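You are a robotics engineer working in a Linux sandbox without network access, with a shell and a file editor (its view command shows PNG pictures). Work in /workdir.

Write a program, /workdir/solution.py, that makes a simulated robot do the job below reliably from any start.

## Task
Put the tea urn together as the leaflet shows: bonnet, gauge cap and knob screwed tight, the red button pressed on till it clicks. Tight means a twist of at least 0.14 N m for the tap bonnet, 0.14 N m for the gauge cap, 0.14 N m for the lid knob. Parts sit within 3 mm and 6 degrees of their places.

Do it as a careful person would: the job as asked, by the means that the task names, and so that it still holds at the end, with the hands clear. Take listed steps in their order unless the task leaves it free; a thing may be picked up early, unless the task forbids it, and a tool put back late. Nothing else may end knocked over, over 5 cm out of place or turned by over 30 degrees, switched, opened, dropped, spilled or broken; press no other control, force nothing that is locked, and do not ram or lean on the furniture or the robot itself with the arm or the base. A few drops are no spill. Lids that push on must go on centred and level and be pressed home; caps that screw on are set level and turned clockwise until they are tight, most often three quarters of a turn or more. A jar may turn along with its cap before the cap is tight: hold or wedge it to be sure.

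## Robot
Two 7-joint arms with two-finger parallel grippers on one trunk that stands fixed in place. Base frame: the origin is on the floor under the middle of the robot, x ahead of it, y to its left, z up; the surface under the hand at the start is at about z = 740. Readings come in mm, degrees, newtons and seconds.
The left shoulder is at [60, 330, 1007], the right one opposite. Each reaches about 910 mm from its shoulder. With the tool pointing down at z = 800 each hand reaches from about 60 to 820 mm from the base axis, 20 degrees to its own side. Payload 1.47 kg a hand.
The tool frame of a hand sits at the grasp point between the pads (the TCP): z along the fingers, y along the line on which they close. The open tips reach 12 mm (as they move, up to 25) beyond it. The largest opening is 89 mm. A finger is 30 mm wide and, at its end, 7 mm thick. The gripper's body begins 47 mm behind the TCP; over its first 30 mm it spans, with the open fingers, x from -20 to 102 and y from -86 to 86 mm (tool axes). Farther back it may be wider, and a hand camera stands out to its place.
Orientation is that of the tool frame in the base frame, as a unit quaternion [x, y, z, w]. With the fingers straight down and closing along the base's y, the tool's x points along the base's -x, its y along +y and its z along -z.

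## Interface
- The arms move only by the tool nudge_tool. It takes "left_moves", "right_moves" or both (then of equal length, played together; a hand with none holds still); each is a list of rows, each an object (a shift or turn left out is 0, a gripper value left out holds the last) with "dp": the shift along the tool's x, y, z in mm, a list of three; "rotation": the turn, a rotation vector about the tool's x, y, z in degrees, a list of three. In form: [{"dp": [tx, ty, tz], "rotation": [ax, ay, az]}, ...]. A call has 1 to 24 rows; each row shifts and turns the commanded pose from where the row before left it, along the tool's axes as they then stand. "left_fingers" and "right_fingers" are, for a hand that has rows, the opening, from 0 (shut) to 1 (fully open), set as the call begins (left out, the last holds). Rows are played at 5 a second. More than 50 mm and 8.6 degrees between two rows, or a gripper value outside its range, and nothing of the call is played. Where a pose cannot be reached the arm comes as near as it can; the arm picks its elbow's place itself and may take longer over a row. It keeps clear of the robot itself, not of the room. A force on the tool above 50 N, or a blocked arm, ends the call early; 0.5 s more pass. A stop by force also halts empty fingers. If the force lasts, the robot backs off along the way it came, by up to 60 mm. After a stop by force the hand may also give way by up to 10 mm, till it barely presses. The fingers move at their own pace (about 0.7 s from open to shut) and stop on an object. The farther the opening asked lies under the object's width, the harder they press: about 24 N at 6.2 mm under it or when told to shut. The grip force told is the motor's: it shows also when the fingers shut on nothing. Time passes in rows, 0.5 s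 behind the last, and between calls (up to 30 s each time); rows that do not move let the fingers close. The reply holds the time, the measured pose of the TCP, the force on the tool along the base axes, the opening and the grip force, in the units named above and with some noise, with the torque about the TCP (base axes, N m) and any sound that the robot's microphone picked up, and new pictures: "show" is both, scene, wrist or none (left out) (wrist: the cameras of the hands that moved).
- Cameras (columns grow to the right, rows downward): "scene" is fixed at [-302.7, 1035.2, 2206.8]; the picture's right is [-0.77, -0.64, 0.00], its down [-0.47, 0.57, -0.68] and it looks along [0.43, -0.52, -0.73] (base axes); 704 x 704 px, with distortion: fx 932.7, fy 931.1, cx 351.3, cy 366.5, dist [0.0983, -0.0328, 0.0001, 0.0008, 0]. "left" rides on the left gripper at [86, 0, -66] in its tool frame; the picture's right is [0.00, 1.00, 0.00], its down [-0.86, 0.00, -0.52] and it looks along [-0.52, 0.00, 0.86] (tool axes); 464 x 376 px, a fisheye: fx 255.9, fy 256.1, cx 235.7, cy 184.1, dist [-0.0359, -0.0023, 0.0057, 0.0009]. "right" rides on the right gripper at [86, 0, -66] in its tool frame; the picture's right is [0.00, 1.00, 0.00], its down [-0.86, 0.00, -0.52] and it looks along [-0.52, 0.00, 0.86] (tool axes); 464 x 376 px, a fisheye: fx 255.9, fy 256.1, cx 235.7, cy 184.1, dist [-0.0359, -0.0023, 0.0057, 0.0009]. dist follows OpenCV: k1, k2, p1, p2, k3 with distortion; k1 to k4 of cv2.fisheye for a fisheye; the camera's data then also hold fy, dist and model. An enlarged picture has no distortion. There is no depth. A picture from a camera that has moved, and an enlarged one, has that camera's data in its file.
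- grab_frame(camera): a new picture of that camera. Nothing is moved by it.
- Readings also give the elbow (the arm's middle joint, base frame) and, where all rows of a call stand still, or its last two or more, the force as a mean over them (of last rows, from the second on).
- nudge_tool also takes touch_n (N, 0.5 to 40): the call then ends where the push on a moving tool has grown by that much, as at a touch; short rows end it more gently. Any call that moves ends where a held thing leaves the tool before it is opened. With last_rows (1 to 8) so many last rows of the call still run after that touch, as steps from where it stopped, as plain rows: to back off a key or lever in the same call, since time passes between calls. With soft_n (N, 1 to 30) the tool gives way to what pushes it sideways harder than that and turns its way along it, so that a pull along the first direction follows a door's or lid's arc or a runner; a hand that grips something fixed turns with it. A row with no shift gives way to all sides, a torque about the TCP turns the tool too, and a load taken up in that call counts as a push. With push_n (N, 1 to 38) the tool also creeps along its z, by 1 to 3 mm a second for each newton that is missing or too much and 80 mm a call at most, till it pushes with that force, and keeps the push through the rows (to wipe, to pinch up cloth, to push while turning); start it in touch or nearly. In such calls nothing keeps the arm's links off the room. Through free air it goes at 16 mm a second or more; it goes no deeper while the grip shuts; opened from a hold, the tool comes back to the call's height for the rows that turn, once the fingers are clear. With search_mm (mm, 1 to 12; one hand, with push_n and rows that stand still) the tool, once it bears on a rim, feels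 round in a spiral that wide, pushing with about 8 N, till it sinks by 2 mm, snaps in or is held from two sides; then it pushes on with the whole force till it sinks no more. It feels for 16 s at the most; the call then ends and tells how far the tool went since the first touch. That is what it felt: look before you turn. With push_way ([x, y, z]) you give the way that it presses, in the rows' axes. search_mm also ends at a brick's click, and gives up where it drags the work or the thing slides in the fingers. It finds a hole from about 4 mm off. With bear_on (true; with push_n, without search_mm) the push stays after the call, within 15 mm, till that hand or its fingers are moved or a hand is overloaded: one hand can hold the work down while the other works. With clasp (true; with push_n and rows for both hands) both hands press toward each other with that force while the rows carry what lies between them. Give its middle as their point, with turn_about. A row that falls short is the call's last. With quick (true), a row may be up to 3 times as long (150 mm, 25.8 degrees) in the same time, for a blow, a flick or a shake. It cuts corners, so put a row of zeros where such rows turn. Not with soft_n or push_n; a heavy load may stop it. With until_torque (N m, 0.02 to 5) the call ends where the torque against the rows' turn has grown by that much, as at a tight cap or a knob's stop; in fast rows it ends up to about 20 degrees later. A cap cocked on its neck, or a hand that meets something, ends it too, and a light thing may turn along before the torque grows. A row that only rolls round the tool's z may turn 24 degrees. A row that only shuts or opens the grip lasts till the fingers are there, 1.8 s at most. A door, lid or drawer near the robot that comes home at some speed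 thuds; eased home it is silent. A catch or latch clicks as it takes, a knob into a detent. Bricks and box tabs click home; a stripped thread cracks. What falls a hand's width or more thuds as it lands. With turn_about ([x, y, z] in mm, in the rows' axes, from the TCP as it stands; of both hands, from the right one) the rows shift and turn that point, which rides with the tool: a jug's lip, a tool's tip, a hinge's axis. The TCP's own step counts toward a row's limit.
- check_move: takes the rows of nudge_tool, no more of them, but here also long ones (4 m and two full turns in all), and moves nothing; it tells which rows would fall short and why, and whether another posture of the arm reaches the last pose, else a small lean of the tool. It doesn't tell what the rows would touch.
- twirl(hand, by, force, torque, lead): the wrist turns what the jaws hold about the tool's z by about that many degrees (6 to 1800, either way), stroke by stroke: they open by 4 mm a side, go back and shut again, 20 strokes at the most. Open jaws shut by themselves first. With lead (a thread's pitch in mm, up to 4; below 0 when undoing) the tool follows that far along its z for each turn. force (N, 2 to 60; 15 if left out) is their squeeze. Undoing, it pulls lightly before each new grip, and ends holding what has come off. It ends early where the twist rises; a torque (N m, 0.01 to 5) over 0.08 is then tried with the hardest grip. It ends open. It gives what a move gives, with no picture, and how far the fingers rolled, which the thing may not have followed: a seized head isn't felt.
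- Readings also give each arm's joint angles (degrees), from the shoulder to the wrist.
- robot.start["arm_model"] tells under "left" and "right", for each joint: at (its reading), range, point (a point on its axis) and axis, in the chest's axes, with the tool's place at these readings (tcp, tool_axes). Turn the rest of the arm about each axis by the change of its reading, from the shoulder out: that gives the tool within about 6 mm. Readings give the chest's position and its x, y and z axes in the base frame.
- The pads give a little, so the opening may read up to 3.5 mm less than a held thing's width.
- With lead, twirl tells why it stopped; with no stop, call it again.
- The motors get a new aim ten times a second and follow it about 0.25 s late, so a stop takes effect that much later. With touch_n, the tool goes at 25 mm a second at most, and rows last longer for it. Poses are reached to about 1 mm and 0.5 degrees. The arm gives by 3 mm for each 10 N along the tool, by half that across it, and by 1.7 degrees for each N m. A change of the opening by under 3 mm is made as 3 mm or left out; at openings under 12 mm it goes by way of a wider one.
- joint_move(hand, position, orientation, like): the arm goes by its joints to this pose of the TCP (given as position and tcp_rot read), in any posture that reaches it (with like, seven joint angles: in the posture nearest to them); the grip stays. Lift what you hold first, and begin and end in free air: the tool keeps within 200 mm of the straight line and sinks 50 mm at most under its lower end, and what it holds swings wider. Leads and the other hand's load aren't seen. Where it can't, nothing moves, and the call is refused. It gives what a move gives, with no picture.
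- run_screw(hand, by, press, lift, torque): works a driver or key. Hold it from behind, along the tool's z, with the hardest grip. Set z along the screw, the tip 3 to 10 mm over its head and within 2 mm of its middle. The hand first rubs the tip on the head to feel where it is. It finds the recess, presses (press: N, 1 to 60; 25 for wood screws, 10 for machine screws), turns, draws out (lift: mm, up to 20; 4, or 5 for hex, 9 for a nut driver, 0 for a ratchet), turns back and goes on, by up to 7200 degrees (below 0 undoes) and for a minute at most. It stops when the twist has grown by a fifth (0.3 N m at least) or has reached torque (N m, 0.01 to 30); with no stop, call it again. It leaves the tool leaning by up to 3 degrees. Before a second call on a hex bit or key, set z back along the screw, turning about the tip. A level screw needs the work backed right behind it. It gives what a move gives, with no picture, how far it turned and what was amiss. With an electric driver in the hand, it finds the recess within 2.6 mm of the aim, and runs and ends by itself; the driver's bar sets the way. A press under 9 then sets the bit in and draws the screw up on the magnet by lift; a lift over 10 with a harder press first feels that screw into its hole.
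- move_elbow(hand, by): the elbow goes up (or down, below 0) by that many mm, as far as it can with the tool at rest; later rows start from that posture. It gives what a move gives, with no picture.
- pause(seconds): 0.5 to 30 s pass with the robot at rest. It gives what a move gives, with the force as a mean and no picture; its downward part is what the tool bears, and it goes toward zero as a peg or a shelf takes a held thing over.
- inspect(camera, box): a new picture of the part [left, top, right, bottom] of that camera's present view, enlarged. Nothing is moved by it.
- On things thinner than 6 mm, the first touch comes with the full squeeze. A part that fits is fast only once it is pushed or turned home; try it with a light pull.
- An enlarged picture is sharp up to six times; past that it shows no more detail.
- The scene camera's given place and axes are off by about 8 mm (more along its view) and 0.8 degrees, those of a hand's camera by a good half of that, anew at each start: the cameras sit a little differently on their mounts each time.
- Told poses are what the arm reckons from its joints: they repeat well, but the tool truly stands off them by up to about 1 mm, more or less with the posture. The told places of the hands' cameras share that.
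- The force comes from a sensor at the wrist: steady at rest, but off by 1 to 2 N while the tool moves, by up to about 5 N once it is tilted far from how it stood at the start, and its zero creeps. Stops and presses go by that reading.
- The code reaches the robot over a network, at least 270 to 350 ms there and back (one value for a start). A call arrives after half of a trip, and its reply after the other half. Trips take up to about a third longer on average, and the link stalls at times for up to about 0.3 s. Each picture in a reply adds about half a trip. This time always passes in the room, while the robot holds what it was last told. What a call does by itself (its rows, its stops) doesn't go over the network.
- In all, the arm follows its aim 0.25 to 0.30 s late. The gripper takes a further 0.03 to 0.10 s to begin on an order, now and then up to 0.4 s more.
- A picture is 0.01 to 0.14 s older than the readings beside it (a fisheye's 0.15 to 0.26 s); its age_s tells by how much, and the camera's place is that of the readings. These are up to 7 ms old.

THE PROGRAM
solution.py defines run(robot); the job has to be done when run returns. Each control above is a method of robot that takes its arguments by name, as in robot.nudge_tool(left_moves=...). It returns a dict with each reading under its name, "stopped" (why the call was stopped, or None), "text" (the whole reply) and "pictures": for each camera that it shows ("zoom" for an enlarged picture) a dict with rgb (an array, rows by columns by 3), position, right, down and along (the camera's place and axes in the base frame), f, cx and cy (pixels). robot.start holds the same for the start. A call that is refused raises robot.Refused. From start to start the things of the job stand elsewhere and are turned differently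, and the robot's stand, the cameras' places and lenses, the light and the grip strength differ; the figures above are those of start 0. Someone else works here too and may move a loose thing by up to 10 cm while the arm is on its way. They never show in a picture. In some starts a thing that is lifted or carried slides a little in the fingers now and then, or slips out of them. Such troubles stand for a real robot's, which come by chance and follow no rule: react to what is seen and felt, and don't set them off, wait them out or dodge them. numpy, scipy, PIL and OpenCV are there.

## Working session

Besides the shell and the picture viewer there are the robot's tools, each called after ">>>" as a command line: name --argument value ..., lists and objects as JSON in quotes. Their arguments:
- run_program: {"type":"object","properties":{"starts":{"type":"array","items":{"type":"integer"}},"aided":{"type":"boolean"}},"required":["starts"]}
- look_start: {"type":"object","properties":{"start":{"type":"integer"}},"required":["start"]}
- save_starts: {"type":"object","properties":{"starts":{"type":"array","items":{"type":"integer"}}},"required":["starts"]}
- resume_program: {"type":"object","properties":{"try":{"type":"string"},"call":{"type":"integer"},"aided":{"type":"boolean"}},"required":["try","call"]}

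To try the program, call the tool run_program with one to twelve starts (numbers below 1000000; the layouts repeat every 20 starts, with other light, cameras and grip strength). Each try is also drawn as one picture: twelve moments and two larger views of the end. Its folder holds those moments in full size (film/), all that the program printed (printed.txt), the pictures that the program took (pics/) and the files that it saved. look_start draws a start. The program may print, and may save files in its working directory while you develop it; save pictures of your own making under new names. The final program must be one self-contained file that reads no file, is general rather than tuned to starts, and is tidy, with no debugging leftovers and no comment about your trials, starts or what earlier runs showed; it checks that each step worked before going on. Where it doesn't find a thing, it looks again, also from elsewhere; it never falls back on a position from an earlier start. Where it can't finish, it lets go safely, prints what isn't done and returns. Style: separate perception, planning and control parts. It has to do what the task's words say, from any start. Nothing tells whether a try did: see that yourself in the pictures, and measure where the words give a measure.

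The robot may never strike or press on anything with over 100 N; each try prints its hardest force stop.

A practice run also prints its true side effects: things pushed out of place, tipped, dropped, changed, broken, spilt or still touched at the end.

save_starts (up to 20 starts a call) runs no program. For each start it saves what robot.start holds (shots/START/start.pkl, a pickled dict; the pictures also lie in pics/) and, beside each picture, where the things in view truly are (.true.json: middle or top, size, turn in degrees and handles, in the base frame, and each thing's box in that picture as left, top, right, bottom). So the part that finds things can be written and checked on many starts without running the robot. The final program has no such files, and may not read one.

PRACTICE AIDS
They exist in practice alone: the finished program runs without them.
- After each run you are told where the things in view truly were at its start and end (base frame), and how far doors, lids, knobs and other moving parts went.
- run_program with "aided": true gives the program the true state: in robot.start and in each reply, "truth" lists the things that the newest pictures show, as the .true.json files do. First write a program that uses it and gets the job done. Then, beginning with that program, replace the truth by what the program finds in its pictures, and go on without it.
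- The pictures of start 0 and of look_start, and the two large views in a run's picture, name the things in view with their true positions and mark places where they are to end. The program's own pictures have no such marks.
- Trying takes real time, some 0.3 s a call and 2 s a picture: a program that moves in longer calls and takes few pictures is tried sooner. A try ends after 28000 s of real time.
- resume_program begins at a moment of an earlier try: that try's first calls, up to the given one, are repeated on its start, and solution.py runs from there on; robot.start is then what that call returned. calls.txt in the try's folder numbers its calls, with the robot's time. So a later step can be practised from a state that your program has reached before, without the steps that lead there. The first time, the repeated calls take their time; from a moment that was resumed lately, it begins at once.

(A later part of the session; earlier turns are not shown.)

```bash
cd /workdir && cat src/30_planning.py src/40_control.py
```

```text
# ======================================================================================
# Planning: postures, clearance and grasps
# ======================================================================================

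SAFE = 22.0   # a grasp that costs more than this is near the end of the arm's reach or near other things


class Arm:
    """The kinematics of one arm, always with the elbow straight up."""

    def __init__(self, start, side):
        model = start["arm_model"][side]
        chest = shift(*start["chest position"])
        chest[:3, :3] = np.array(start["chest axes"], float).T
        self.sign = 1 if side == "left" else -1
        self.home, self.limits = np.array(model["at"]), np.array(model["range"])
        self.points, self.axes = apply(chest, model["point"]), unit(np.array(model["axis"]) @ chest[:3, :3].T)
        self.tool = shift(*apply(chest, model["tcp"]))
        self.tool[:3, :3] = Rotation.from_matrix(chest[:3, :3] @ np.array(model["tool_axes"]).T).as_matrix()
        self.shoulder = self.points[0]

    def forward(self, joints):
        """The tool's pose, and a point on each joint's axis with that axis."""
        turns = Rotation.from_rotvec(self.axes * np.radians(joints - self.home)[:, None]).as_matrix()
        chain, points, axes = np.eye(4), np.empty((7, 3)), np.empty((7, 3))
        for i, (point, axis, link) in enumerate(zip(self.points, self.axes, turns)):
            points[i], axes[i] = chain[:3, :3] @ point + chain[:3, 3], chain[:3, :3] @ axis
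            chain[:3, 3] += chain[:3, :3] @ (point - link @ point)
            chain[:3, :3] = chain[:3, :3] @ link
        return chain @ self.tool, points, axes

    def bearing(self, point):
        return math.degrees(math.atan2(point[1] - self.shoulder[1], point[0] - self.shoulder[0]))

    def solve(self, pose, margin=4.0, bend=0.0):
        """Joint angles for this pose of the tool, or None where it is near a limit or bends the elbow too little."""
        free = [0, 1, 3, 4, 5, 6]
        joints = np.array([-self.sign * self.bearing(place_of(pose)), 5, 0, 95, 0, 85, 0.0])
        tool, _, axes = self.forward(joints)
        joints[6] = math.degrees(math.atan2(np.cross(tool[:3, 0], pose[:3, 0]) @ axes[6], tool[:3, 0] @ pose[:3, 0]))
        for _ in range(25):
            tool, points, axes = self.forward(joints)
            miss = np.r_[(pose - tool)[:3, 3] / 300, cv2.Rodrigues(pose[:3, :3] @ tool[:3, :3].T)[0].ravel()]
            if norm(miss) < 1e-3:
                joints[6] = wrap(joints[6])
                spare = np.minimum(joints - self.limits[:, 0], self.limits[:, 1] - joints)
                return joints if spare.min() > margin and joints[3] > max(24 + margin, bend) else None
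            slopes = np.vstack([np.cross(axes, tool[:3, 3] - points).T / 300, axes.T])[:, free]
            step = np.degrees(np.linalg.solve(slopes.T @ slopes + 1e-3 * np.eye(6), slopes.T @ miss))
            joints[free] += step * min(1.0, 30 / abs(step).max())
        return None

    def arc(self, start, end):
        """Poses of the tool while the joints go straight from one posture to another."""
        return [self.forward(joints)[0] for joints in np.linspace(start, end, 9)]

    def forearm(self, joints):
        """Middles of balls that cover the arm from the elbow to the gripper. The wrist sits in a fork on its outer side."""
        tool, points, axes = self.forward(joints)
        wrist, fork = points[5], 55 * self.sign * axes[5]
        back = axes[4] * np.sign(axes[4] @ (points[3] - wrist))
        corners = [points[3], wrist + 290 * back, wrist + 210 * back, wrist + 130 * back, wrist + 60 * back + fork,
                   wrist + fork, wrist - 0.15 * fork, *apply(tool, [(0, 0, -285), (0, 0, -215)])]
        return np.vstack([np.linspace(first, last, 3) for first, last in zip(corners, corners[1:])])

    def strain(self, joints):
        """Grows as the arm comes near full stretch or the end of a joint's range, or folds onto its shoulder."""
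        spare = np.minimum(joints - self.limits[:, 0], self.limits[:, 1] - joints)
        folded = joints[3] > 162 and abs(joints[4]) > 70
        return float(np.sum(np.maximum(0, 1 - spare / 30) ** 2) * 10 + max(0.0, 55 - joints[3]) / 2
                     + abs(joints[4]) / 15 + 40 * folded)


@dataclass
class Room:
    """What is known to stand where."""
    stand: list                                 # shapes and poses of the robot's own fixed parts
    urn: np.ndarray = None
    holder: np.ndarray = None
    loose: dict = field(default_factory=dict)   # part: pose
    fitted: list = field(default_factory=list)
    clutter: Ground = None                      # things that are no part of the job
    brink: Ground = None                        # the table's edges

    def site(self, part):
        return self.urn @ shift(*part.site)

    def ceiling(self):
        """Above this height the air is free everywhere."""
        return TABLE + 25 + max([270] + [part.site[2] + part.height for part in self.fitted])

    def fixed(self):
        """Shapes and poses of the urn, of the parts in it, and of the tube's holder."""
        things = [(URN, self.urn), (HOLDER, self.holder), *((part.shape, self.site(part)) for part in self.fitted)]
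        return [(shape, pose) for shape, pose in things if pose is not None]

    def things(self, but=None):
        return self.fixed() + [(part.shape, pose) for part, pose in self.loose.items() if part is not but]

    def around(self, point, but=None):
        """The things that may hide this point from a hand's camera."""
        return [(shape, pose) for shape, pose in self.things(but) if norm((place_of(pose) - point)[:2]) < shape.size + 80]

    def crowding(self, points):
        """Grows as these points come near the clutter."""
        low = points[points[:, 2] < TABLE + 290]
        gaps = self.clutter.distance(low) + 0.22 * (low[:, 2] - TABLE)
        return (max(0.0, 45 - gaps.min(initial=45)) / 10) ** 2


def clearance(things, points, enough):
    """How far these points stay from the things; it tells no more than enough."""
    for shape, pose in things:
        near = points[np.linalg.norm(points - pose[:3, 3], axis=1) < shape.size + enough]
        if len(near):
            enough = min(enough, shape.distance(apply(inverse(pose), near)).min())
    return enough


def leeway(arm, room, joints, points, but):
    """How far the forearm and these points of the hand stay from all known things."""
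    things = room.things(but)
    return min(clearance(things + room.stand, points, 30.0), clearance(things, arm.forearm(joints), 80.0) - 50)


@dataclass
class Plan:
    """How one hand takes a part and where it lets it go."""
    side: str
    in_part: np.ndarray
    grasp: np.ndarray
    release: np.ndarray
    risk: float              # the cost of taking the part
    cost: float
    spot: np.ndarray = None  # where the part is set down on the table, if it can't go to its site at once


def grasp_in_part(part, grip, pitch):
    """The tool's pose in the part's frame. A leaning hand holds it nearer the pads' lower corner."""
    pad = np.clip(pitch / 2.5, -12, 12)
    height = part.floor + (PAD_HALF_WIDTH - 2 - abs(pad)) * math.sin(math.radians(abs(pitch)))
    return shift(*grip, height) @ attitude(0, pitch) @ shift(-pad, 0, -tip_reach(part.width))


def opening_for(part):
    return min(FULL_OPENING, part.width + 20)


def look_height(part):
    """How far above its grasp the hand stops to look at a part."""
    return part.height - part.floor + 22 + 0.6 * part.radius


def hover_pose(part, tool):
    """Where the hand holds a part to look at it and its gates, given the tool's pose with the part at its site."""
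    away = unit(-tool[:3, 0] * (1, 1, 0))
    return shift(*(part.hover + part.aside * away)) @ tool


def pose_cost(arm, room, tools, skin, part, margin):
    """The cost of the hand's way through these poses, the lowest first, or None if it can't be done."""
    postures = [arm.solve(tool, 8.0) for tool in (tools[0], *tools[-2:])]
    if any(joints is None or abs(postures[0][6] - joints[6]) > 90 for joints in postures):
        return None
    points = np.vstack([apply(tool, skin) for tool in tools])
    clear = leeway(arm, room, postures[0], points, part)
    if clear < margin:
        return None
    crowding = room.crowding(points) + room.crowding(arm.forearm(postures[0]) - 50 * UP)
    return max(map(arm.strain, postures)) + 60 / clear + abs(postures[0][6]) / 60 + crowding


def cheapest(arm, room, part, in_part, ways, skin, margin):
    """Cost and first pose of the best of these ways from which the hand can also rise with the part."""
    costs = [(pose_cost(arm, room, tools, skin, part, margin), tools) for tools in ways]
    body = np.vstack([skin, apply(inverse(in_part), part.skin)])
    for cost, tools in sorted((pair for pair in costs if pair[0] is not None), key=lambda pair: pair[0]):
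        if way_up(arm, room, tools[-1], body, part):
            return cost, tools[0]
    return None, None


def plan_release(arm, room, part, in_part):
    """The best pose of the tool with the part at its site."""
    skin = hand_shape(part.width + 8).skin(12)
    if part.oblong:
        yaws = [0]
    elif part.site[:2] == TAP:
        yaws = [arm.sign * yaw for yaw in (10, 25, 40)]
    else:
        yaws = range(0, 360, 20)
    tools = [room.site(part) @ turn(z=yaw) @ in_part for yaw in yaws]
    ways = [[*(shift(z=rise) @ tool for rise in np.linspace(part.drop, part.over - part.site[2], 3)), hover_pose(part, tool)]
            for tool in tools]
    return cheapest(arm, room, part, in_part, ways, skin[skin[:, 2] < -20], 0.5)


def plan_pick(arm, room, part, in_part, pose, step=15):
    """The best pose of the tool on the part where it stands at this pose."""
    skin = hand_shape(opening_for(part)).skin(12)
    tools = [pose @ turn(z=yaw) @ in_part for yaw in range(0, 360, 180 if part.oblong else step)]
    ways = [[shift(z=rise) @ tool for rise in np.linspace(0, look_height(part) + 5, 3)] for tool in tools]
    return cheapest(arm, room, part, in_part, ways, skin, 4.0)


def grasps(arms, part, pose, pitches):
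    """Each hand that is near enough, with each way of holding the part and the cost of choosing these."""
    for (side, arm), pitch, grip in itertools.product(arms.items(), pitches, part.grips):
        beyond = -arm.sign * pose[1, 3]
        if beyond < 230 and norm(place_of(pose) - arm.shoulder) < 950:
            yield side, grasp_in_part(part, grip, pitch), abs(pitch) / (1.5 if part.thread else 3) + max(0.0, beyond) / 15


def plan_direct(arms, room, part, pose):
    """Ways to bring a part from this pose to its site, the best first."""
    plans = []
    for side, in_part, cost in grasps(arms, part, pose, part.pitches):
        risk, grasp = plan_pick(arms[side], room, part, in_part, pose)
        more, release = (None, None) if grasp is None else plan_release(arms[side], room, part, in_part)
        if release is not None:
            plans.append(Plan(side, in_part, grasp, release, risk, risk + cost + more))
    return sorted(plans, key=lambda plan: plan.cost)


def free_spots(room, part):
    """Poses on the open table at which a part could be set down, the handiest first."""
    places = np.array(list(itertools.product(range(280, 700, 20), range(-480, 481, 20), [TABLE])))
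    places = places[np.minimum(room.clutter.distance(places) - 25, room.brink.distance(places)) > part.radius + 15]
    things = room.things(part) + [(URN, room.urn @ shift(z=-200))]
    gaps = [shape.distance(apply(inverse(pose), places + height * UP)) for shape, pose in things for height in (3, 40)]
    spare = np.minimum(np.min(gaps, axis=0) - part.radius, 90)
    order = np.argsort(0.15 * abs(places[:, 1]) + 0.15 * abs(places[:, 0] - 450) - spare)
    chosen = []
    for place in places[order][spare[order] > 15]:
        if len(chosen) < 14 and all(norm(place - other) > 50 for other in chosen):
            chosen.append(place)
    return [shift(*place) @ turn(z=yaw) for place in chosen for yaw in (range(0, 180, 30) if part.oblong else (0,))]


def plan_relay(arms, room, part):
    """Ways to set a part down where a hand can take it well, the best first."""
    pose, picks, plans = room.loose[part], [], []
    for side, in_part, cost in grasps(arms, part, pose, (0, 12, 24, 36, -12, -24, -36)):
        risk, grasp = plan_pick(arms[side], room, part, in_part, pose, 10)
        if grasp is not None:
            picks.append(Plan(side, in_part, grasp, None, risk, risk + cost))
    for spot in free_spots(room, part) if picks else ():
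        if not any(plan.risk < SAFE for plan in plan_direct(arms, room, part, spot)):
            continue
        for pick in picks:
            more, release = plan_pick(arms[pick.side], room, part, pick.in_part, spot)
            if release is not None and more < SAFE:
                plans.append(replace(pick, release=release, spot=spot, cost=pick.cost + more))
        if plans:
            break
    return sorted(plans, key=lambda plan: plan.cost)


def plan_part(arms, room, part):
    """Ways to go on with a part, the best first. One that is awkward to take is first set down elsewhere."""
    plans = plan_direct(arms, room, part, room.loose[part])
    if not part.stands and not any(plan.risk < SAFE for plan in plans):
        relays = plan_relay(arms, room, part)
        plans = sorted(plans + relays, key=lambda plan: plan.risk + (8 if plan.spot is not None else 0))
    return plans


def plan_looks(arm, room, point, height, count=3):
    """Poses at this height from which the hand sees a point on the table well, from sides that lie far apart."""
    skin, choices = hand_shape(FULL_OPENING).skin(20), []
    for yaw, pitch in itertools.product(range(0, 360, 30), (0, 25)):
        tool = shift(*point[:2], TABLE) @ attitude(yaw, pitch) @ shift(z=-height)
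        cost = pose_cost(arm, room, [tool], skin, None, 12.0)
        if cost is not None and way_up(arm, room, tool, skin):
            choices.append((cost + pitch / 5, yaw, tool))
    looks = []
    for _, yaw, tool in sorted(choices, key=lambda choice: choice[0]):
        if all(abs(wrap(yaw - other)) >= 90 for other, _ in looks):
            looks.append((yaw, tool))
    return sorted((tool for _, tool in looks[:count]), key=lambda tool: arm.solve(tool)[6])


def plan_stroke(arm, room, part, tool, axis):
    """The angles, from this pose, between which the hand can turn about a part that it screws on."""
    skin = hand_shape(part.width + 10).skin(12)
    skin = skin[skin[:, 2] < -20]

    def limit(step):
        angle, joints = 0, arm.solve(tool, 1.0)
        while joints is not None and abs(angle) < 330:
            pose = about(axis, turn(z=angle + step)) @ tool
            ahead = arm.solve(pose, 12.0)
            if ahead is None or abs(ahead - joints).max() > 20:
                break
            if leeway(arm, room, ahead, apply(shift(z=-part.thread) @ pose, skin), part) < 3:
                break
            angle, joints = angle + step, ahead
        return angle

    return limit(5), limit(-5)


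def foot_pose(facing, point, height, fulcrum=None):
    """A part's pose with its foot at this height over a point: upright, or on the line to a fulcrum."""
    pose = shift(*point[:2], TABLE + height) @ turn(z=facing)
    if fulcrum is None:
        return pose
    lean = turn(*np.degrees(np.cross(UP, unit(fulcrum - point))))
    return about(point, lean) @ pose


def descent(first, last, marks):
    """Heights on the way down: in short steps near the marks, where a touch is likely."""
    heights = [first]
    while heights[-1] > last:
        near = any(-3 < heights[-1] - mark < 8 for mark in marks)
        heights.append(max(last, heights[-1] - (1.0 if near else 4.0)))
    return heights


# Where to try when a part comes down on an edge. Pictures are least sure along x, the way to the camera.
PECKS = [(0, 0), (-1, 0), (1, 0), (-0.5, -0.9), (0.5, 0.9), (-0.5, 0.9), (0.5, -0.9), (-2, 0), (2, 0),
         (1.5, 0.9), (-1.5, -0.9), (1.5, -0.9), (-1.5, 0.9), (0, 1.8), (0, -1.8)]
SIDE_PECKS = [(0, 0), (0, 1), (0, -1), (0, 2), (0, -2), (0, 3), (0, -3)]


def way_up(arm, room, pose, body, but=None, bend=31.0):
    """Poses from this one to above the ceiling: straight up, and sideways where the arm's reach ends."""
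    way = [pose]
    need = room.ceiling() - apply(pose, body)[:, 2].min()
    if need <= 0:
        return way
    if arm.solve(shift(z=need) @ pose, 1.0, bend) is not None:
        return [pose, shift(z=need) @ pose]
    for rise in np.diff(spaced(0, need, 30)):
        choices = []
        for aside in 0, 15, 30, 50:
            for row in circle(aside, rise, step=aside / 2)[:, :3] if aside else [rise * UP]:
                trial = shift(*row) @ way[-1]
                joints = arm.solve(trial, 1.0, bend)
                if joints is not None:
                    points = np.vstack([apply(blend(way[-1], trial, share), body) for share in (0.5, 1)])
                    choices.append((leeway(arm, room, joints, points, but) - room.crowding(points), trial))
            if choices and max(clear for clear, _ in choices) > 8:
                break
        else:
            return None
        way.append(max(choices, key=lambda choice: choice[0] + arm.solve(choice[1], 1.0)[3] / 2)[1])
    return way


def way_across(arm, room, first, last, body, depth=0):
    """Joint moves between two poses above the ceiling, with stops where one move would stray."""
    start, end = arm.solve(first, 1.0), arm.solve(last, 1.0)
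    if start is not None and end is not None and depth < 2:
        poses = arm.arc(start, end)
        sag = room.ceiling() - min(apply(pose, body)[:, 2].min() for pose in poses)
        if sag > 10 or norm((poses[4] - blend(first, last, 0.5))[:3, 3]) > 120:
            halfway = way_up(arm, room, poses[4], body)
            if halfway:
                return (way_across(arm, room, first, halfway[-1], body, depth + 1)
                        + way_across(arm, room, halfway[-1], last, body, depth + 1))
    return [(last, end)]


def plan_route(arm, room, here, goal, body):
    """The way to a goal: poses up to the free air, joint moves across it, and poses down again."""
    up, down = (way_up(arm, room, pose, body) or way_up(arm, room, pose, body, bend=0.0) for pose in (here, goal))
    if up is None or down is None or arm.solve(goal, 1.0) is None:
        return None
    across = way_across(arm, room, up[-1], down[-1], body) if mismatch(up[-1], down[-1]) > 0.1 else []
    return up[1:], across, down[-2::-1]


def within_reach(arm, pose):
    """This pose, drawn towards the shoulder as far as the arm needs it to be."""
    inward = unit((arm.shoulder - place_of(pose)) * (1, 1, 0))
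    trials = (shift(*(way * inward)) @ pose for way in range(0, 200, 15))
    return next((trial for trial in trials if arm.solve(trial) is not None), None)


# ======================================================================================
# Control: one hand with its camera
# ======================================================================================

GIVE = np.array([0.15, 0.15, 0.33])   # mm by which an arm that points down gives for each newton


class Trouble(Exception):
    """A step did not work out; the text says what was seen or felt."""


class Hand:
    """Moves one arm and keeps its latest readings."""

    def __init__(self, robot, side):
        self.robot, self.side, self.arm = robot, side, Arm(robot.start, side)
        self.sounds = []
        self.read(robot.start)
        self.aim = self.pose
        self.mount = np.eye(4)
        picture = robot.start["pictures"][side]
        self.lens = View(picture, picture["position"], self.mount)
        self.camera = inverse(self.pose) @ self.lens.told

    def read(self, reply):
        def reading(name):
            return np.array(reply[f"{self.side}_{name}"], float)

        self.pose = shift(*reading("position"))
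        self.pose[:3, :3] = Rotation.from_quat(reading("tcp_rot")).as_matrix()
        self.force, self.moment, self.joints = reading("contact_force"), reading("moment"), reading("joint angles")
        self.gap, self.squeeze = float(reading("finger_gap")), float(reading("finger_force"))
        self.stopped = reply["stopped"]
        self.sounds += [line for line in reply["text"].splitlines() if line.startswith("heard")]

    def call(self, control, **arguments):
        try:
            return getattr(self.robot, control)(**arguments)
        except self.robot.Refused as refusal:
            raise Trouble(f"the robot refused {control}: {refusal}") from refusal

    def play(self, poses, opening=None, **options):
        """Goes through the poses, a row each. Tells whether something stopped it."""
        if opening is not None:
            options[f"{self.side}_fingers"] = float(np.clip(opening / FULL_OPENING, 0, 1))
        for first in range(0, len(poses), 24):
            path = [self.aim, *poses[first:first + 24]]
            steps = [inverse(before) @ after for before, after in zip(path, path[1:])]
            rows = [{"dp": place_of(step).tolist(), "rotation": rotation_of(step).tolist()} for step in steps]
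            self.read(self.call("nudge_tool", **{f"{self.side}_moves": rows}, **options))
            self.aim = path[-1]
            if self.stopped:
                between = [blend(*pair, share) for pair in zip(path, path[1:]) for share in np.linspace(0, 1, 11)]
                self.aim = min(between, key=lambda pose: mismatch(pose, self.pose))
            if mismatch(self.aim, self.pose) > 1.8 + 0.4 * norm(self.force):
                self.aim = self.pose
            if self.stopped and "left the tool" in self.stopped:
                raise Trouble("it slipped out of the fingers")
            if self.stopped:
                return True
        return False

    def glide(self, poses, opening=None, **options):
        """Goes through poses at which nothing should be in the way."""
        if self.play(poses, opening, **options):
            raise Trouble(f"the {self.side} hand was stopped: {self.stopped}")

    def move(self, target, step=45.0, opening=None):
        """Goes straight through free air."""
        for _ in range(3):
            self.glide(line(self.aim, target, step), opening)
            if mismatch(target, self.aim) < 0.1:
                return
        raise Trouble(f"the {self.side} hand can't reach its pose")

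    def feel(self, target, force=3.0, step=1.0):
        """Creeps towards a pose. Tells whether it touched something on the way."""
        return self.play(line(self.aim, target, step), touch_n=force)

    def probe(self, poses, force=3.5):
        """Follows the poses until something is in the way. A touch counts once it is felt twice at the same place."""
        touch = None
        while poses and self.play(poses, touch_n=force):
            if touch is not None and mismatch(touch, self.pose) < 0.8:
                return True
            touch, left = self.pose, mismatch(self.aim, poses[-1])
            poses = [pose for pose in poses if mismatch(pose, poses[-1]) < left - 0.3]
            poses[:1] = line(self.aim, poses[0], 1.0) if poses else []
        return False

    def feel_for_hole(self, width, force=8.0):
        """Bears down and feels round in a spiral until the held thing sinks."""
        down = (self.aim[:3, :3].T @ -UP).tolist()
        reply = self.call("nudge_tool", **{f"{self.side}_moves": [{"dp": [0, 0, 0]}] * 2}, push_n=force, search_mm=width, push_way=down)
        self.read(reply)
        self.aim = shift(*-self.force * GIVE) @ self.pose
        log('   searched', place_of(self.pose), self.force, reply['text'][-300:].replace('\n', ' / '))
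        self.play([shift(z=0.3) @ self.pose])

    def swing(self, target, joints):
        """Goes by the joints. Where the robot finds no such way, the tool follows the same arc row by row."""
        try:
            self.read(self.robot.joint_move(hand=self.side, position=place_of(target).tolist(), like=joints.tolist(),
                                            orientation=Rotation.from_matrix(target[:3, :3]).as_quat().tolist()))
        except self.robot.Refused:
            log('   refused', self.joints, joints, place_of(target), yaw_of(target))
            arc = [self.aim, *self.arm.arc(self.joints, joints)[1:-1], target]
            self.glide([pose for pair in zip(arc, arc[1:]) for pose in line(*pair, 45)])
            return self.move(target)
        self.aim = self.pose if self.stopped else target
        if self.stopped:
            raise Trouble(f"the {self.side} arm was stopped: {self.stopped}")

    def set_fingers(self, opening):
        self.play([self.aim], opening)

    def twist(self, axis):
        """The torque that works against a clockwise turn about the upright through this point."""
        return float((self.moment + np.cross((place_of(self.pose) - axis) / 1000, self.force))[2])

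    def rest(self, seconds=0.5):
        self.read(self.call("pause", seconds=seconds))

    def frame(self):
        return self.view(self.call("grab_frame", camera=self.side), self.side)

    def close_up(self, points, margin=8):
        """An enlarged picture around these points."""
        pixels = self.lens.pixels(apply(inverse(self.pose @ self.camera @ self.mount), points))
        size = np.array(self.lens.rgb.shape[1::-1])
        low, high = np.clip(pixels.min(axis=0), 0, size), np.clip(pixels.max(axis=0), 0, size)
        half = np.clip((high - low).max() / 2 + margin, 58, size.min() / 2 - 1)
        middle = np.clip((low + high) / 2, half, size - half)
        box = [float(value) for value in (*(middle - half), *(middle + half))]
        return self.view(self.call("inspect", camera=self.side, box=box), "zoom")

    def view(self, reply, name):
        if f"{self.side}_position" in reply:
            self.read(reply)
        place = place_of(self.pose @ self.camera)
        return View(reply["pictures"][name], place, self.mount, [(gripper_shape(self.gap), self.pose)])

    def rise_to(self, height):
        if height > self.aim[2, 3] + 1:
            self.move(shift(z=height - self.aim[2, 3]) @ self.aim, 15)

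    def travel(self, room, goal, load=None, opening=None):
        """Goes up, across at a safe height and down again to the goal."""
        route = plan_route(self.arm, room, self.aim, goal, self.body(load))
        if route is None:
            raise Trouble(f"the {self.side} hand has no free way")
        up, across, down = route
        for pose in up:
            self.move(pose)
        for pose, joints in across:
            self.swing(pose, joints)
        for pose in down:
            self.move(pose, opening=opening)
        if opening is not None and abs(self.gap - opening) > 3:
            self.set_fingers(opening)

    def body(self, load=None):
        """Points all over the hand and what it holds, in the tool frame."""
        skin = hand_shape(self.gap).skin(20)
        return skin if load is None else np.vstack([skin, load])
```

```bash
cd /workdir && cat src/45_grip.py src/50_job.py
```

```text
class Grip:
    """A hand that holds a part, and what it can do with it."""

    def __init__(self, hand, part, held):
        self.hand, self.part, self.held = hand, part, held

    @property
    def pose(self):
        return self.hand.pose @ self.held

    @property
    def foot(self):
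        return self.pose[2, 3] - TABLE

    @property
    def load(self):
        return apply(self.held, self.part.skin)

    @property
    def holds(self):
        return max(self.part.width - 4, 3.2) < self.hand.gap < self.part.width + 2.5 and self.hand.squeeze > 8

    def make_sure(self):
        if not self.holds:
            raise Trouble(f"the fingers don't hold the {self.part.name}: they stand at {self.hand.gap} mm")

    def tool_for(self, pose):
        return pose @ inverse(self.held)

    def let_go(self):
        self.hand.set_fingers(self.part.width + 8)

    def pass_gate(self, facing, point, rest, end, fulcrum=None):
        """Lowers the part past a point, towards the height of the end. Where it meets an edge, it tries beside it."""
        hand, level, touches = self.hand, point[2] - TABLE, []
        through = level - min(4.0, (level - rest) / 2)
        for count, peck in enumerate(SIDE_PECKS if self.part.oblong else PECKS):
            aim = point + apply(turn(z=facing), (*peck, 0))
            path = [self.tool_for(foot_pose(facing, aim, height, fulcrum)) for height in descent(level + 3, end, (level, rest))]
            hand.probe(line(hand.aim, path[0], 4) + path[1:])
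            log('   gate', level, peck, bool(hand.stopped), place_of(self.pose) - (0, 0, TABLE), hand.force)
            self.make_sure()
            touches.append(self.foot)
            if self.part.thread and self.foot > through and count % 5 == 0:
                hand.feel_for_hole(3 + count // 5)
                aim[:2] = self.pose[:2, 3]
                if self.foot < max(touches) - 1.6:
                    hand.probe(line(hand.aim, shift(z=end - self.foot) @ hand.aim, 1.0))
                log('   sunk', place_of(self.pose) - (0, 0, TABLE), hand.force)
            if self.foot < through or self.foot < min(max(touches) - 1.6, rest + 2):
                return aim
            hand.move(shift(z=max(level + 3 - self.foot, 2)) @ hand.aim)
        raise Trouble(f"the {self.part.name} meets something {min(touches):.0f} mm above the table")

    def lower(self, facing, points):
        """Lowers the part through all its gates, which lie at these points, until it rests."""
        part, last = self.part, None
        ends = [gate.level + 3 for gate in part.gates[1:]] + [part.rest - (0 if part.drop else 6)]
        for point, end in zip(points, ends):
            last = self.pass_gate(facing, point, part.rest, end, last if last is not None and last[2] - point[2] > 60 else None)

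    def hinge_in(self, facing, point):
        """Lowers the near end into a tray, draws it against the tray's near wall and then lets the far end down."""
        hand, ahead, depth = self.hand, turn(z=facing)[:3, 0], point[2] - TABLE - 6
        tipped = Grip(hand, self.part, self.held @ about((self.part.skin[:, 0].min(), 0, 0), turn(y=7)))
        inside = tipped.pass_gate(facing, point + 3.5 * ahead, self.part.rest, depth)
        drawn = foot_pose(facing, inside - 6.5 * ahead, depth)
        hand.probe(line(hand.aim, tipped.tool_for(drawn), 1.5))
        hand.probe(line(hand.aim, self.tool_for(drawn), 1.5, 1.0))
        hand.probe(line(hand.aim, shift(z=self.part.rest - 6 - self.foot) @ hand.aim, 1.0))
        log('   hinged', place_of(self.pose) - (0, 0, TABLE), hand.force)

    def slide_to(self, site):
        """Slides the part ahead until it meets its stop, which has to be at its site."""
        ahead = site[:3, 0]
        way = (place_of(site) - place_of(self.pose)) @ ahead + 8
        met = self.hand.probe(line(self.hand.aim, shift(*(way * ahead + 0.5 * UP)) @ self.hand.aim, 1.0))
        log('   slid', met, place_of(inverse(site) @ self.pose), self.hand.force)
        if not met or (place_of(site) - place_of(self.pose)) @ ahead > 2.5:
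            raise Trouble(f"the {self.part.name} doesn't meet its stop where it should")
        self.hand.move(shift(*-ahead) @ self.hand.aim)

    def press(self, force):
        self.hand.feel(shift(z=-3 - force / 3) @ self.hand.aim, force, 0.5)
        log('   pressed', force, self.foot, self.hand.force, self.hand.sounds)
        self.hand.play([self.hand.pose])

    def is_fast(self):
        """Tries the part with a light pull."""
        start = self.hand.aim
        fast = self.hand.feel(shift(z=5) @ start, 4.0)
        log('   pull', fast, self.foot, self.hand.force)
        self.hand.feel(start, 4.0)
        return fast

    def snap_on(self):
        """Presses the part down, harder each time, until it is heard to click."""
        for force in 16, 22, 30:
            if any("snap" in sound or "click" in sound for sound in self.hand.sounds):
                return
            self.press(force)
        if not self.is_fast():
            raise Trouble(f"the {self.part.name} doesn't click on")


class Screwing:
    """Turns a part that is held on its seat clockwise, stroke by stroke, until it is tight."""

    TIGHT = 0.21    # N m, with a margin over what is asked
    BEARING = 4.0   # N with which the hand bears on the part while that turns freely

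    def __init__(self, grip, room):
        self.grip, self.hand, self.part = grip, grip.hand, grip.part
        self.axis, self.base = place_of(grip.pose), grip.hand.aim
        self.first, self.last = plan_stroke(self.hand.arm, room, self.part, self.base, self.axis)
        self.angle = self.sunk = self.turned = 0.0
        self.free_run = 360 * (self.part.thread - 1.3) / self.part.lead
        log('   window', self.first, self.last)

    def tool(self, angle, depth):
        return shift(z=-depth) @ about(self.axis, turn(z=angle)) @ self.base

    def go(self, angles, depth, **options):
        """Turns through these angles, following the thread down from this depth."""
        poses = [self.tool(angle, depth + self.part.lead * (self.start - angle) / 360) for angle in angles]
        stopped = self.hand.play(poses, **options)
        reached = min(spaced(self.angle, angles[-1], 0.5), key=lambda angle: mismatch(self.tool(angle, depth), self.hand.aim))
        reached = reached if stopped else angles[-1]
        self.turned += self.angle - reached
        self.angle = reached
        return stopped

    def wring(self):
        """Turns on in small steps under the part's full push. Tells whether the twist came to be tight."""
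        hand, depth = self.hand, GIVE[2] * self.part.push
        for step in range(12):
            self.go([self.angle - 1.5, self.angle - 3], self.sunk + depth)
            twist, push = hand.twist(self.axis) - self.idle_twist, hand.force[2] - self.idle_push
            log('   step', self.angle, 'tw %.3f' % twist, hand.force, 'z %.1f' % self.grip.foot)
            if twist > self.TIGHT or (step > 2 and twist < 0.1) or self.angle < self.last - 8:
                return twist > self.TIGHT
            depth += np.clip(0.5 * GIVE[2] * (self.part.push - push), -1, 0.4)
        return False

    def stroke(self):
        """Turns as far as the hand can. Tells whether the part is tight."""
        hand, height = self.hand, self.hand.pose[2, 3]
        self.start, self.idle_twist, self.idle_push = self.angle, hand.twist(self.axis), hand.force[2]
        for _ in range(4):
            spare = max(0.0, self.free_run - self.turned)
            brisk = max(self.angle - spare, self.last) if tilt_of(self.base) > 175 else self.angle
            push = self.BEARING if spare > self.angle - self.last else self.part.push
            stopped = self.go([*spaced(self.angle, brisk, 18)[:-1], *spaced(brisk, self.last, 8.4)], self.sunk + GIVE[2] * push,
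                              until_torque=0.13, quick=bool(brisk < self.angle))
            log('   stroke', stopped, self.angle, self.turned, 'z %.1f' % (hand.pose[2, 3] - height), 'tw %.3f %.3f' % (self.idle_twist, hand.twist(self.axis)), hand.force)
            if (stopped or hand.twist(self.axis) - self.idle_twist > 0.1) and self.wring():
                hand.play([hand.pose])
                return True
            if self.angle < self.last + 5:
                break
        self.sunk = min(self.sunk + height - hand.pose[2, 3], self.part.thread)
        return False

    def regrip(self):
        """Lets go, turns back and takes hold again."""
        hand = self.hand
        hand.play([self.tool(self.angle, self.sunk)], self.part.width + 9)
        hand.glide([self.tool(angle, self.sunk) for angle in spaced(self.angle, self.first, 24)], quick=True)
        self.angle = self.first
        hand.set_fingers(0)
        log('   regrip', hand.gap, 'sunk %.2f' % self.sunk, hand.force)
        self.grip.make_sure()

    def run(self):
        while not self.stroke():
            if self.turned > self.free_run + 1200:
                raise Trouble(f"the {self.part.name} doesn't get tight")
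            self.regrip()


# ======================================================================================
# The job
# ======================================================================================

# Where a hand looks the table over from: how far ahead, how far to its own side, and its yaw.
OVERVIEW = np.array([(325, 205, 0), (440, 120, 90), (620, 120, 90), (685, 300, 180), (620, 520, 270), (415, 520, 270)])
DETOURS = np.array([(0, 0, 0), (-35, -35, 20), (-20, 45, 35)])
# Where it looks at the urn from to learn how its camera sits: how far ahead of the urn, and its yaw.
AROUND_URN = [(-90, 0), (-20, 0), (0, 90), (0, 180)]
ATTEMPTS = 7


class Job:
    """Finds the urn and its parts, and fits one part after the other."""

    def __init__(self, robot):
        self.hands = {side: Hand(robot, side) for side in ("right", "left")}
        self.arms = {side: hand.arm for side, hand in self.hands.items()}
        self.hand = self.hands["right"]
        bases = [(ARM_BASE, shift(*arm.shoulder[:2], TABLE)) for arm in self.arms.values()]
        self.room = Room([(PLATFORM, shift(z=TABLE)), *bases])
        self.calibrated = set()
        self.detours = itertools.cycle(DETOURS)
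        self.misses = []     # parts, each with a pose at which a close look didn't show it
        self.grip = None
        self.origin = None   # where the held part was taken from

    # Looking around

    def park(self, hand):
        hand.travel(self.room, shift(290, 520 * hand.arm.sign, 1110) @ attitude(90 * hand.arm.sign))

    def call_on(self, side):
        """The hand of this side, with the other one out of its way."""
        for hand in self.hands.values():
            if hand.side != side:
                self.park(hand)
        self.hand = self.hands[side]
        return self.hand

    def look_from(self, stations):
        """Views from these places and yaws, or from as near to them as the arm gets."""
        hand, views = self.hand, []
        for place, yaw in stations:
            pose = within_reach(hand.arm, shift(*place) @ attitude(yaw * hand.arm.sign))
            if pose is not None:
                hand.travel(self.room, pose, opening=FULL_OPENING)
                hand.rest()
                views.append(hand.frame())
        return views

    def find_urn(self, overview):
        """Finds the urn and, from it, how the camera of the working hand sits."""
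        room = self.room
        urn = room.urn
        if urn is None:
            overview += self.look_from(((x, 0, TABLE + 390), 0) for x in (520, 400))
            urn = find_rim(overview, (250, -350), (850, 350), 4.0)
            log('rim', place_of(urn))
        views = self.look_from((apply(urn, (ahead, ahead / 3, 345)), yaw) for ahead, yaw in AROUND_URN)
        mount, urn, support = calibrate(views, urn)
        log('cal', place_of(mount), rotation_of(mount), place_of(urn), yaw_of(urn), support)
        if support < 0.62:
            raise Trouble("the urn's edges don't show clearly")
        self.hand.mount, room.urn = mount, urn if room.urn is None else blend(room.urn, urn, 0.5)
        self.calibrated.add(self.hand.side)

    def survey(self):
        """Looks the table over with both hands, each time from other places, and notes what stands where."""
        room, views, spots = self.room, [], OVERVIEW + next(self.detours)
        for side in sorted(self.hands, key=lambda side: side != self.hand.side):
            hand = self.call_on(side)
            overview = self.look_from(((x, y * hand.arm.sign, TABLE + 330), yaw) for x, y, yaw in spots)
            if side not in self.calibrated:
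                self.find_urn(overview)
            for view in overview:
                view.pose = view.told @ hand.mount
                view.blockers += [thing for thing in room.fixed() if thing[0] is not HOLDER]
            views += overview
        chart = Chart(views, (100, -760), (940, 720), 1.5)
        if GAUGE_TUBE not in room.fitted:
            room.holder = None
        room.loose = find_parts(chart, [part for part in PARTS if part not in room.fitted], room.fixed(), self.misses)
        if GAUGE_TUBE in room.loose:
            room.holder = room.loose[GAUGE_TUBE] @ shift(z=-GAUGE_TUBE.stands)
        room.clutter, room.brink = chart.unknown(room.things())

    def locate(self, part):
        """The part's pose by a close look, or None if it isn't where it was last seen."""
        expected, view = self.room.loose[part], self.hand.frame()
        view.blockers += self.room.around(place_of(expected), part)
        seen, support = refine([view], part.shape, expected, (3, 3, 0, 0, 0, 4 * part.oblong))
        confirmed = any(missed is part and norm(place_of(pose) - place_of(expected)) < 10 for missed, pose in self.misses)
        if support > (0.22 if confirmed else 0.35):
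            return seen
        self.misses.append((part, expected))
        return None

    # Taking and setting down

    def approach(self, part, choice):
        """Brings a hand over the part. Gives the plan for it, with its grasp set right by a close look."""
        for _ in range(3):
            plans = plan_part(self.arms, self.room, part)
            if not plans:
                del self.room.loose[part]
                raise Trouble(f"no hand can take the {part.name} where it is")
            plan, expected = plans[choice % len(plans)], self.room.loose[part]
            log('plan', part.name, plan.side, 'pitch %.0f' % (180 - tilt_of(plan.grasp)), 'yaw %.0f -> %.0f' % (wrap(yaw_of(plan.grasp) + 180), wrap(yaw_of(plan.release) + 180)), 'risk %.0f cost %.0f' % (plan.risk, plan.cost), 'spot', None if plan.spot is None else place_of(plan.spot))
            self.call_on(plan.side).travel(self.room, shift(z=look_height(part)) @ plan.grasp, opening=opening_for(part))
            seen = self.locate(part)
            if seen is None:
                del self.room.loose[part]
                raise Trouble(f"the {part.name} is not where it was seen")
            self.room.loose[part] = seen
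            if mismatch(expected, seen) < 7:
                break
        return replace(plan, grasp=seen @ inverse(expected) @ plan.grasp)

    def pick(self, part, plan):
        hand, above = self.hand, shift(z=part.height - part.floor + 10) @ plan.grasp
        hand.probe(line(hand.aim, above, 5) + line(above, plan.grasp, 4), 4.0)
        if mismatch(hand.pose, plan.grasp) > 2.5:
            raise Trouble(f"the fingers didn't get down beside the {part.name}")
        hand.set_fingers(0)
        log('   gap', hand.gap, hand.squeeze, hand.force)
        held = inverse(hand.pose) @ plan.grasp @ inverse(plan.in_part)
        held[1, 3] = inverse(plan.in_part)[1, 3]
        self.grip = Grip(hand, part, held)
        self.grip.make_sure()
        self.origin = self.grip.pose
        del self.room.loose[part]
        hand.rise_to(hand.aim[2, 3] + look_height(part))

    def set_down(self, pose):
        """Sets the held part down on the table, or into its holder."""
        grip, hand, part = self.grip, self.hand, self.grip.part
        above = shift(z=look_height(part) + 8 * part.stands) @ grip.tool_for(pose)
        hand.travel(self.room, above, grip.load)
        level = 35 if part.stands else 18
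        grip.pass_gate(yaw_of(pose), np.array([*pose[:2, 3], TABLE + level]), part.stands, part.stands - 6)
        self.room.loose[part] = shift(*grip.pose[:2, 3], TABLE + part.stands) @ turn(z=yaw_of(pose))
        hand.set_fingers(opening_for(part))
        self.grip = None
        hand.rise_to(above[2, 3])

    # Fitting

    def line_up(self):
        """Looks at the held part and at its gates. Gives the points where the two will meet."""
        grip, hand, part, room = self.grip, self.hand, self.grip.part, self.room
        gates = [(gate, room.urn @ shift(*gate.place)) for gate in part.gates]
        edges = [apply(pose, gate.shape.outline(500 * UP)[:, :3]) for gate, pose in gates]
        view = hand.close_up(np.vstack([apply(grip.pose, part.skin), *edges]))
        grip.make_sure()
        pose = find_in_hand(view, part, grip.pose, hand.pose)
        if pose is None:
            raise Trouble(f"the {part.name} doesn't sit in the fingers as it was taken")
        slid, grip.held = mismatch(grip.pose, pose), inverse(hand.pose) @ pose
        if slid > 9:
            raise Trouble(f"the {part.name} has slid in the fingers")
        view.blockers += [(part.shape, pose), (URN, room.urn)]
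        view.blockers += [(other.shape, room.site(other)) for other in room.fitted if other.site != part.gates[0].place]
        points = []
        for gate, expected in gates:
            seen, support = refine([view], gate.shape, expected, (1.5, 1.5, 0, 0, 0, 0))
            points.append(apply(room.urn, (*part.site[:2], gate.level)) + (support > 0.4) * (seen - expected)[:3, 3])
        return points

    def seat(self, hover, facing):
        """Brings the held part from where it hovers down onto its seat."""
        grip, hand, part = self.grip, self.hand, self.grip.part
        hand.move(hover, 20)
        points = self.line_up()
        if part is DRIP_PAN:
            points[0] -= 8 * self.room.urn[:3, 0]
        hand.move(grip.tool_for(foot_pose(facing, points[0], part.over)), 15)
        hand.sounds.clear()
        if part is DRIP_GRID:
            grip.hinge_in(facing, points[0])
        else:
            grip.lower(facing, points)
        if grip.foot > part.rest + 3:
            grip.press(8)
        if abs(grip.foot - part.rest) > 3.5:
            raise Trouble(f"the {part.name} rests {grip.foot - part.rest:.0f} mm above its seat")
        if part.oblong:
            grip.slide_to(self.room.site(part))
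        elif part is TAP_BUTTON:
            grip.snap_on()
        elif part.thread:
            Screwing(grip, self.room).run()

    def fit(self, plan):
        """Takes the held part to its site, makes it fast and looks whether it stays there."""
        grip, hand, part = self.grip, self.hand, self.grip.part
        hover = hover_pose(part, plan.release)
        hand.travel(self.room, shift(*part.entry) @ hover, grip.load)
        try:
            self.seat(hover, yaw_of(plan.release @ inverse(plan.in_part)))
            grip.let_go()
        except Trouble:
            if not grip.holds or grip.is_fast():
                grip.let_go()
            raise
        finally:
            hand.rise_to(hand.aim[2, 3] + part.over - grip.foot)
            if part.oblong:
                hand.move(shift(*part.entry) @ hover, 20)
        self.grip = None
        self.check(part)
        self.room.fitted.append(part)

    def check(self, part):
        site = self.room.site(part)
        view = self.hand.close_up(apply(site, part.skin))
        view.blockers += self.room.fixed()
        seen, support = refine([view], part.shape, site, (1.5, 1.5, 3, 0, 0, 2 * part.oblong))
        log('CHECK', part.name, place_of(inverse(site) @ seen), '%.2f' % support)

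    def recover(self):
        """Puts back what the hand still holds, or else opens it, and takes it up into free air."""
        hand, grip = self.hand, self.grip
        if grip is not None and grip.holds:
            for pose in [self.origin, *free_spots(self.room, grip.part)[:3]]:
                try:
                    return self.set_down(pose)
                except Trouble as trouble:
                    print(f"{grip.part.name}: {trouble}")
                    if not grip.holds:
                        break
        if hand.squeeze > 8:
            hand.set_fingers(hand.gap + 10)
        self.grip = None

    def work_on(self, part):
        failures = 0
        for _ in range(ATTEMPTS):
            try:
                if part not in self.room.loose:
                    self.survey()
                if part not in self.room.loose:
                    raise Trouble(f"the {part.name} is not to be seen")
                plan = self.approach(part, failures // 2)
                self.pick(part, plan)
                if plan.spot is None:
                    return self.fit(plan)
                self.set_down(plan.release @ inverse(plan.in_part))
            except Trouble as trouble:
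                print(f"{part.name}: {trouble}")
                log('TROUBLE', part.name, trouble)
                failures += 1
                self.recover()
        raise Trouble(f"the {part.name} could not be fitted")

    def assemble(self):
        for hand in self.hands.values():
            hand.rise_to(TABLE + 390)
        for part in PARTS:
            if part not in self.room.fitted:
                self.work_on(part)

    def finish(self):
        for hand in self.hands.values():
            self.park(hand)


def run(robot):
    job = Job(robot)
    for stage in job.assemble, job.finish:
        try:
            stage()
        except Trouble as trouble:
            print(f"Stopped: {trouble}.")
    left = [part.name for part in PARTS if part not in job.room.fitted]
    print(f"Not done: {', '.join(left)}." if left else "The urn is put together.")
```

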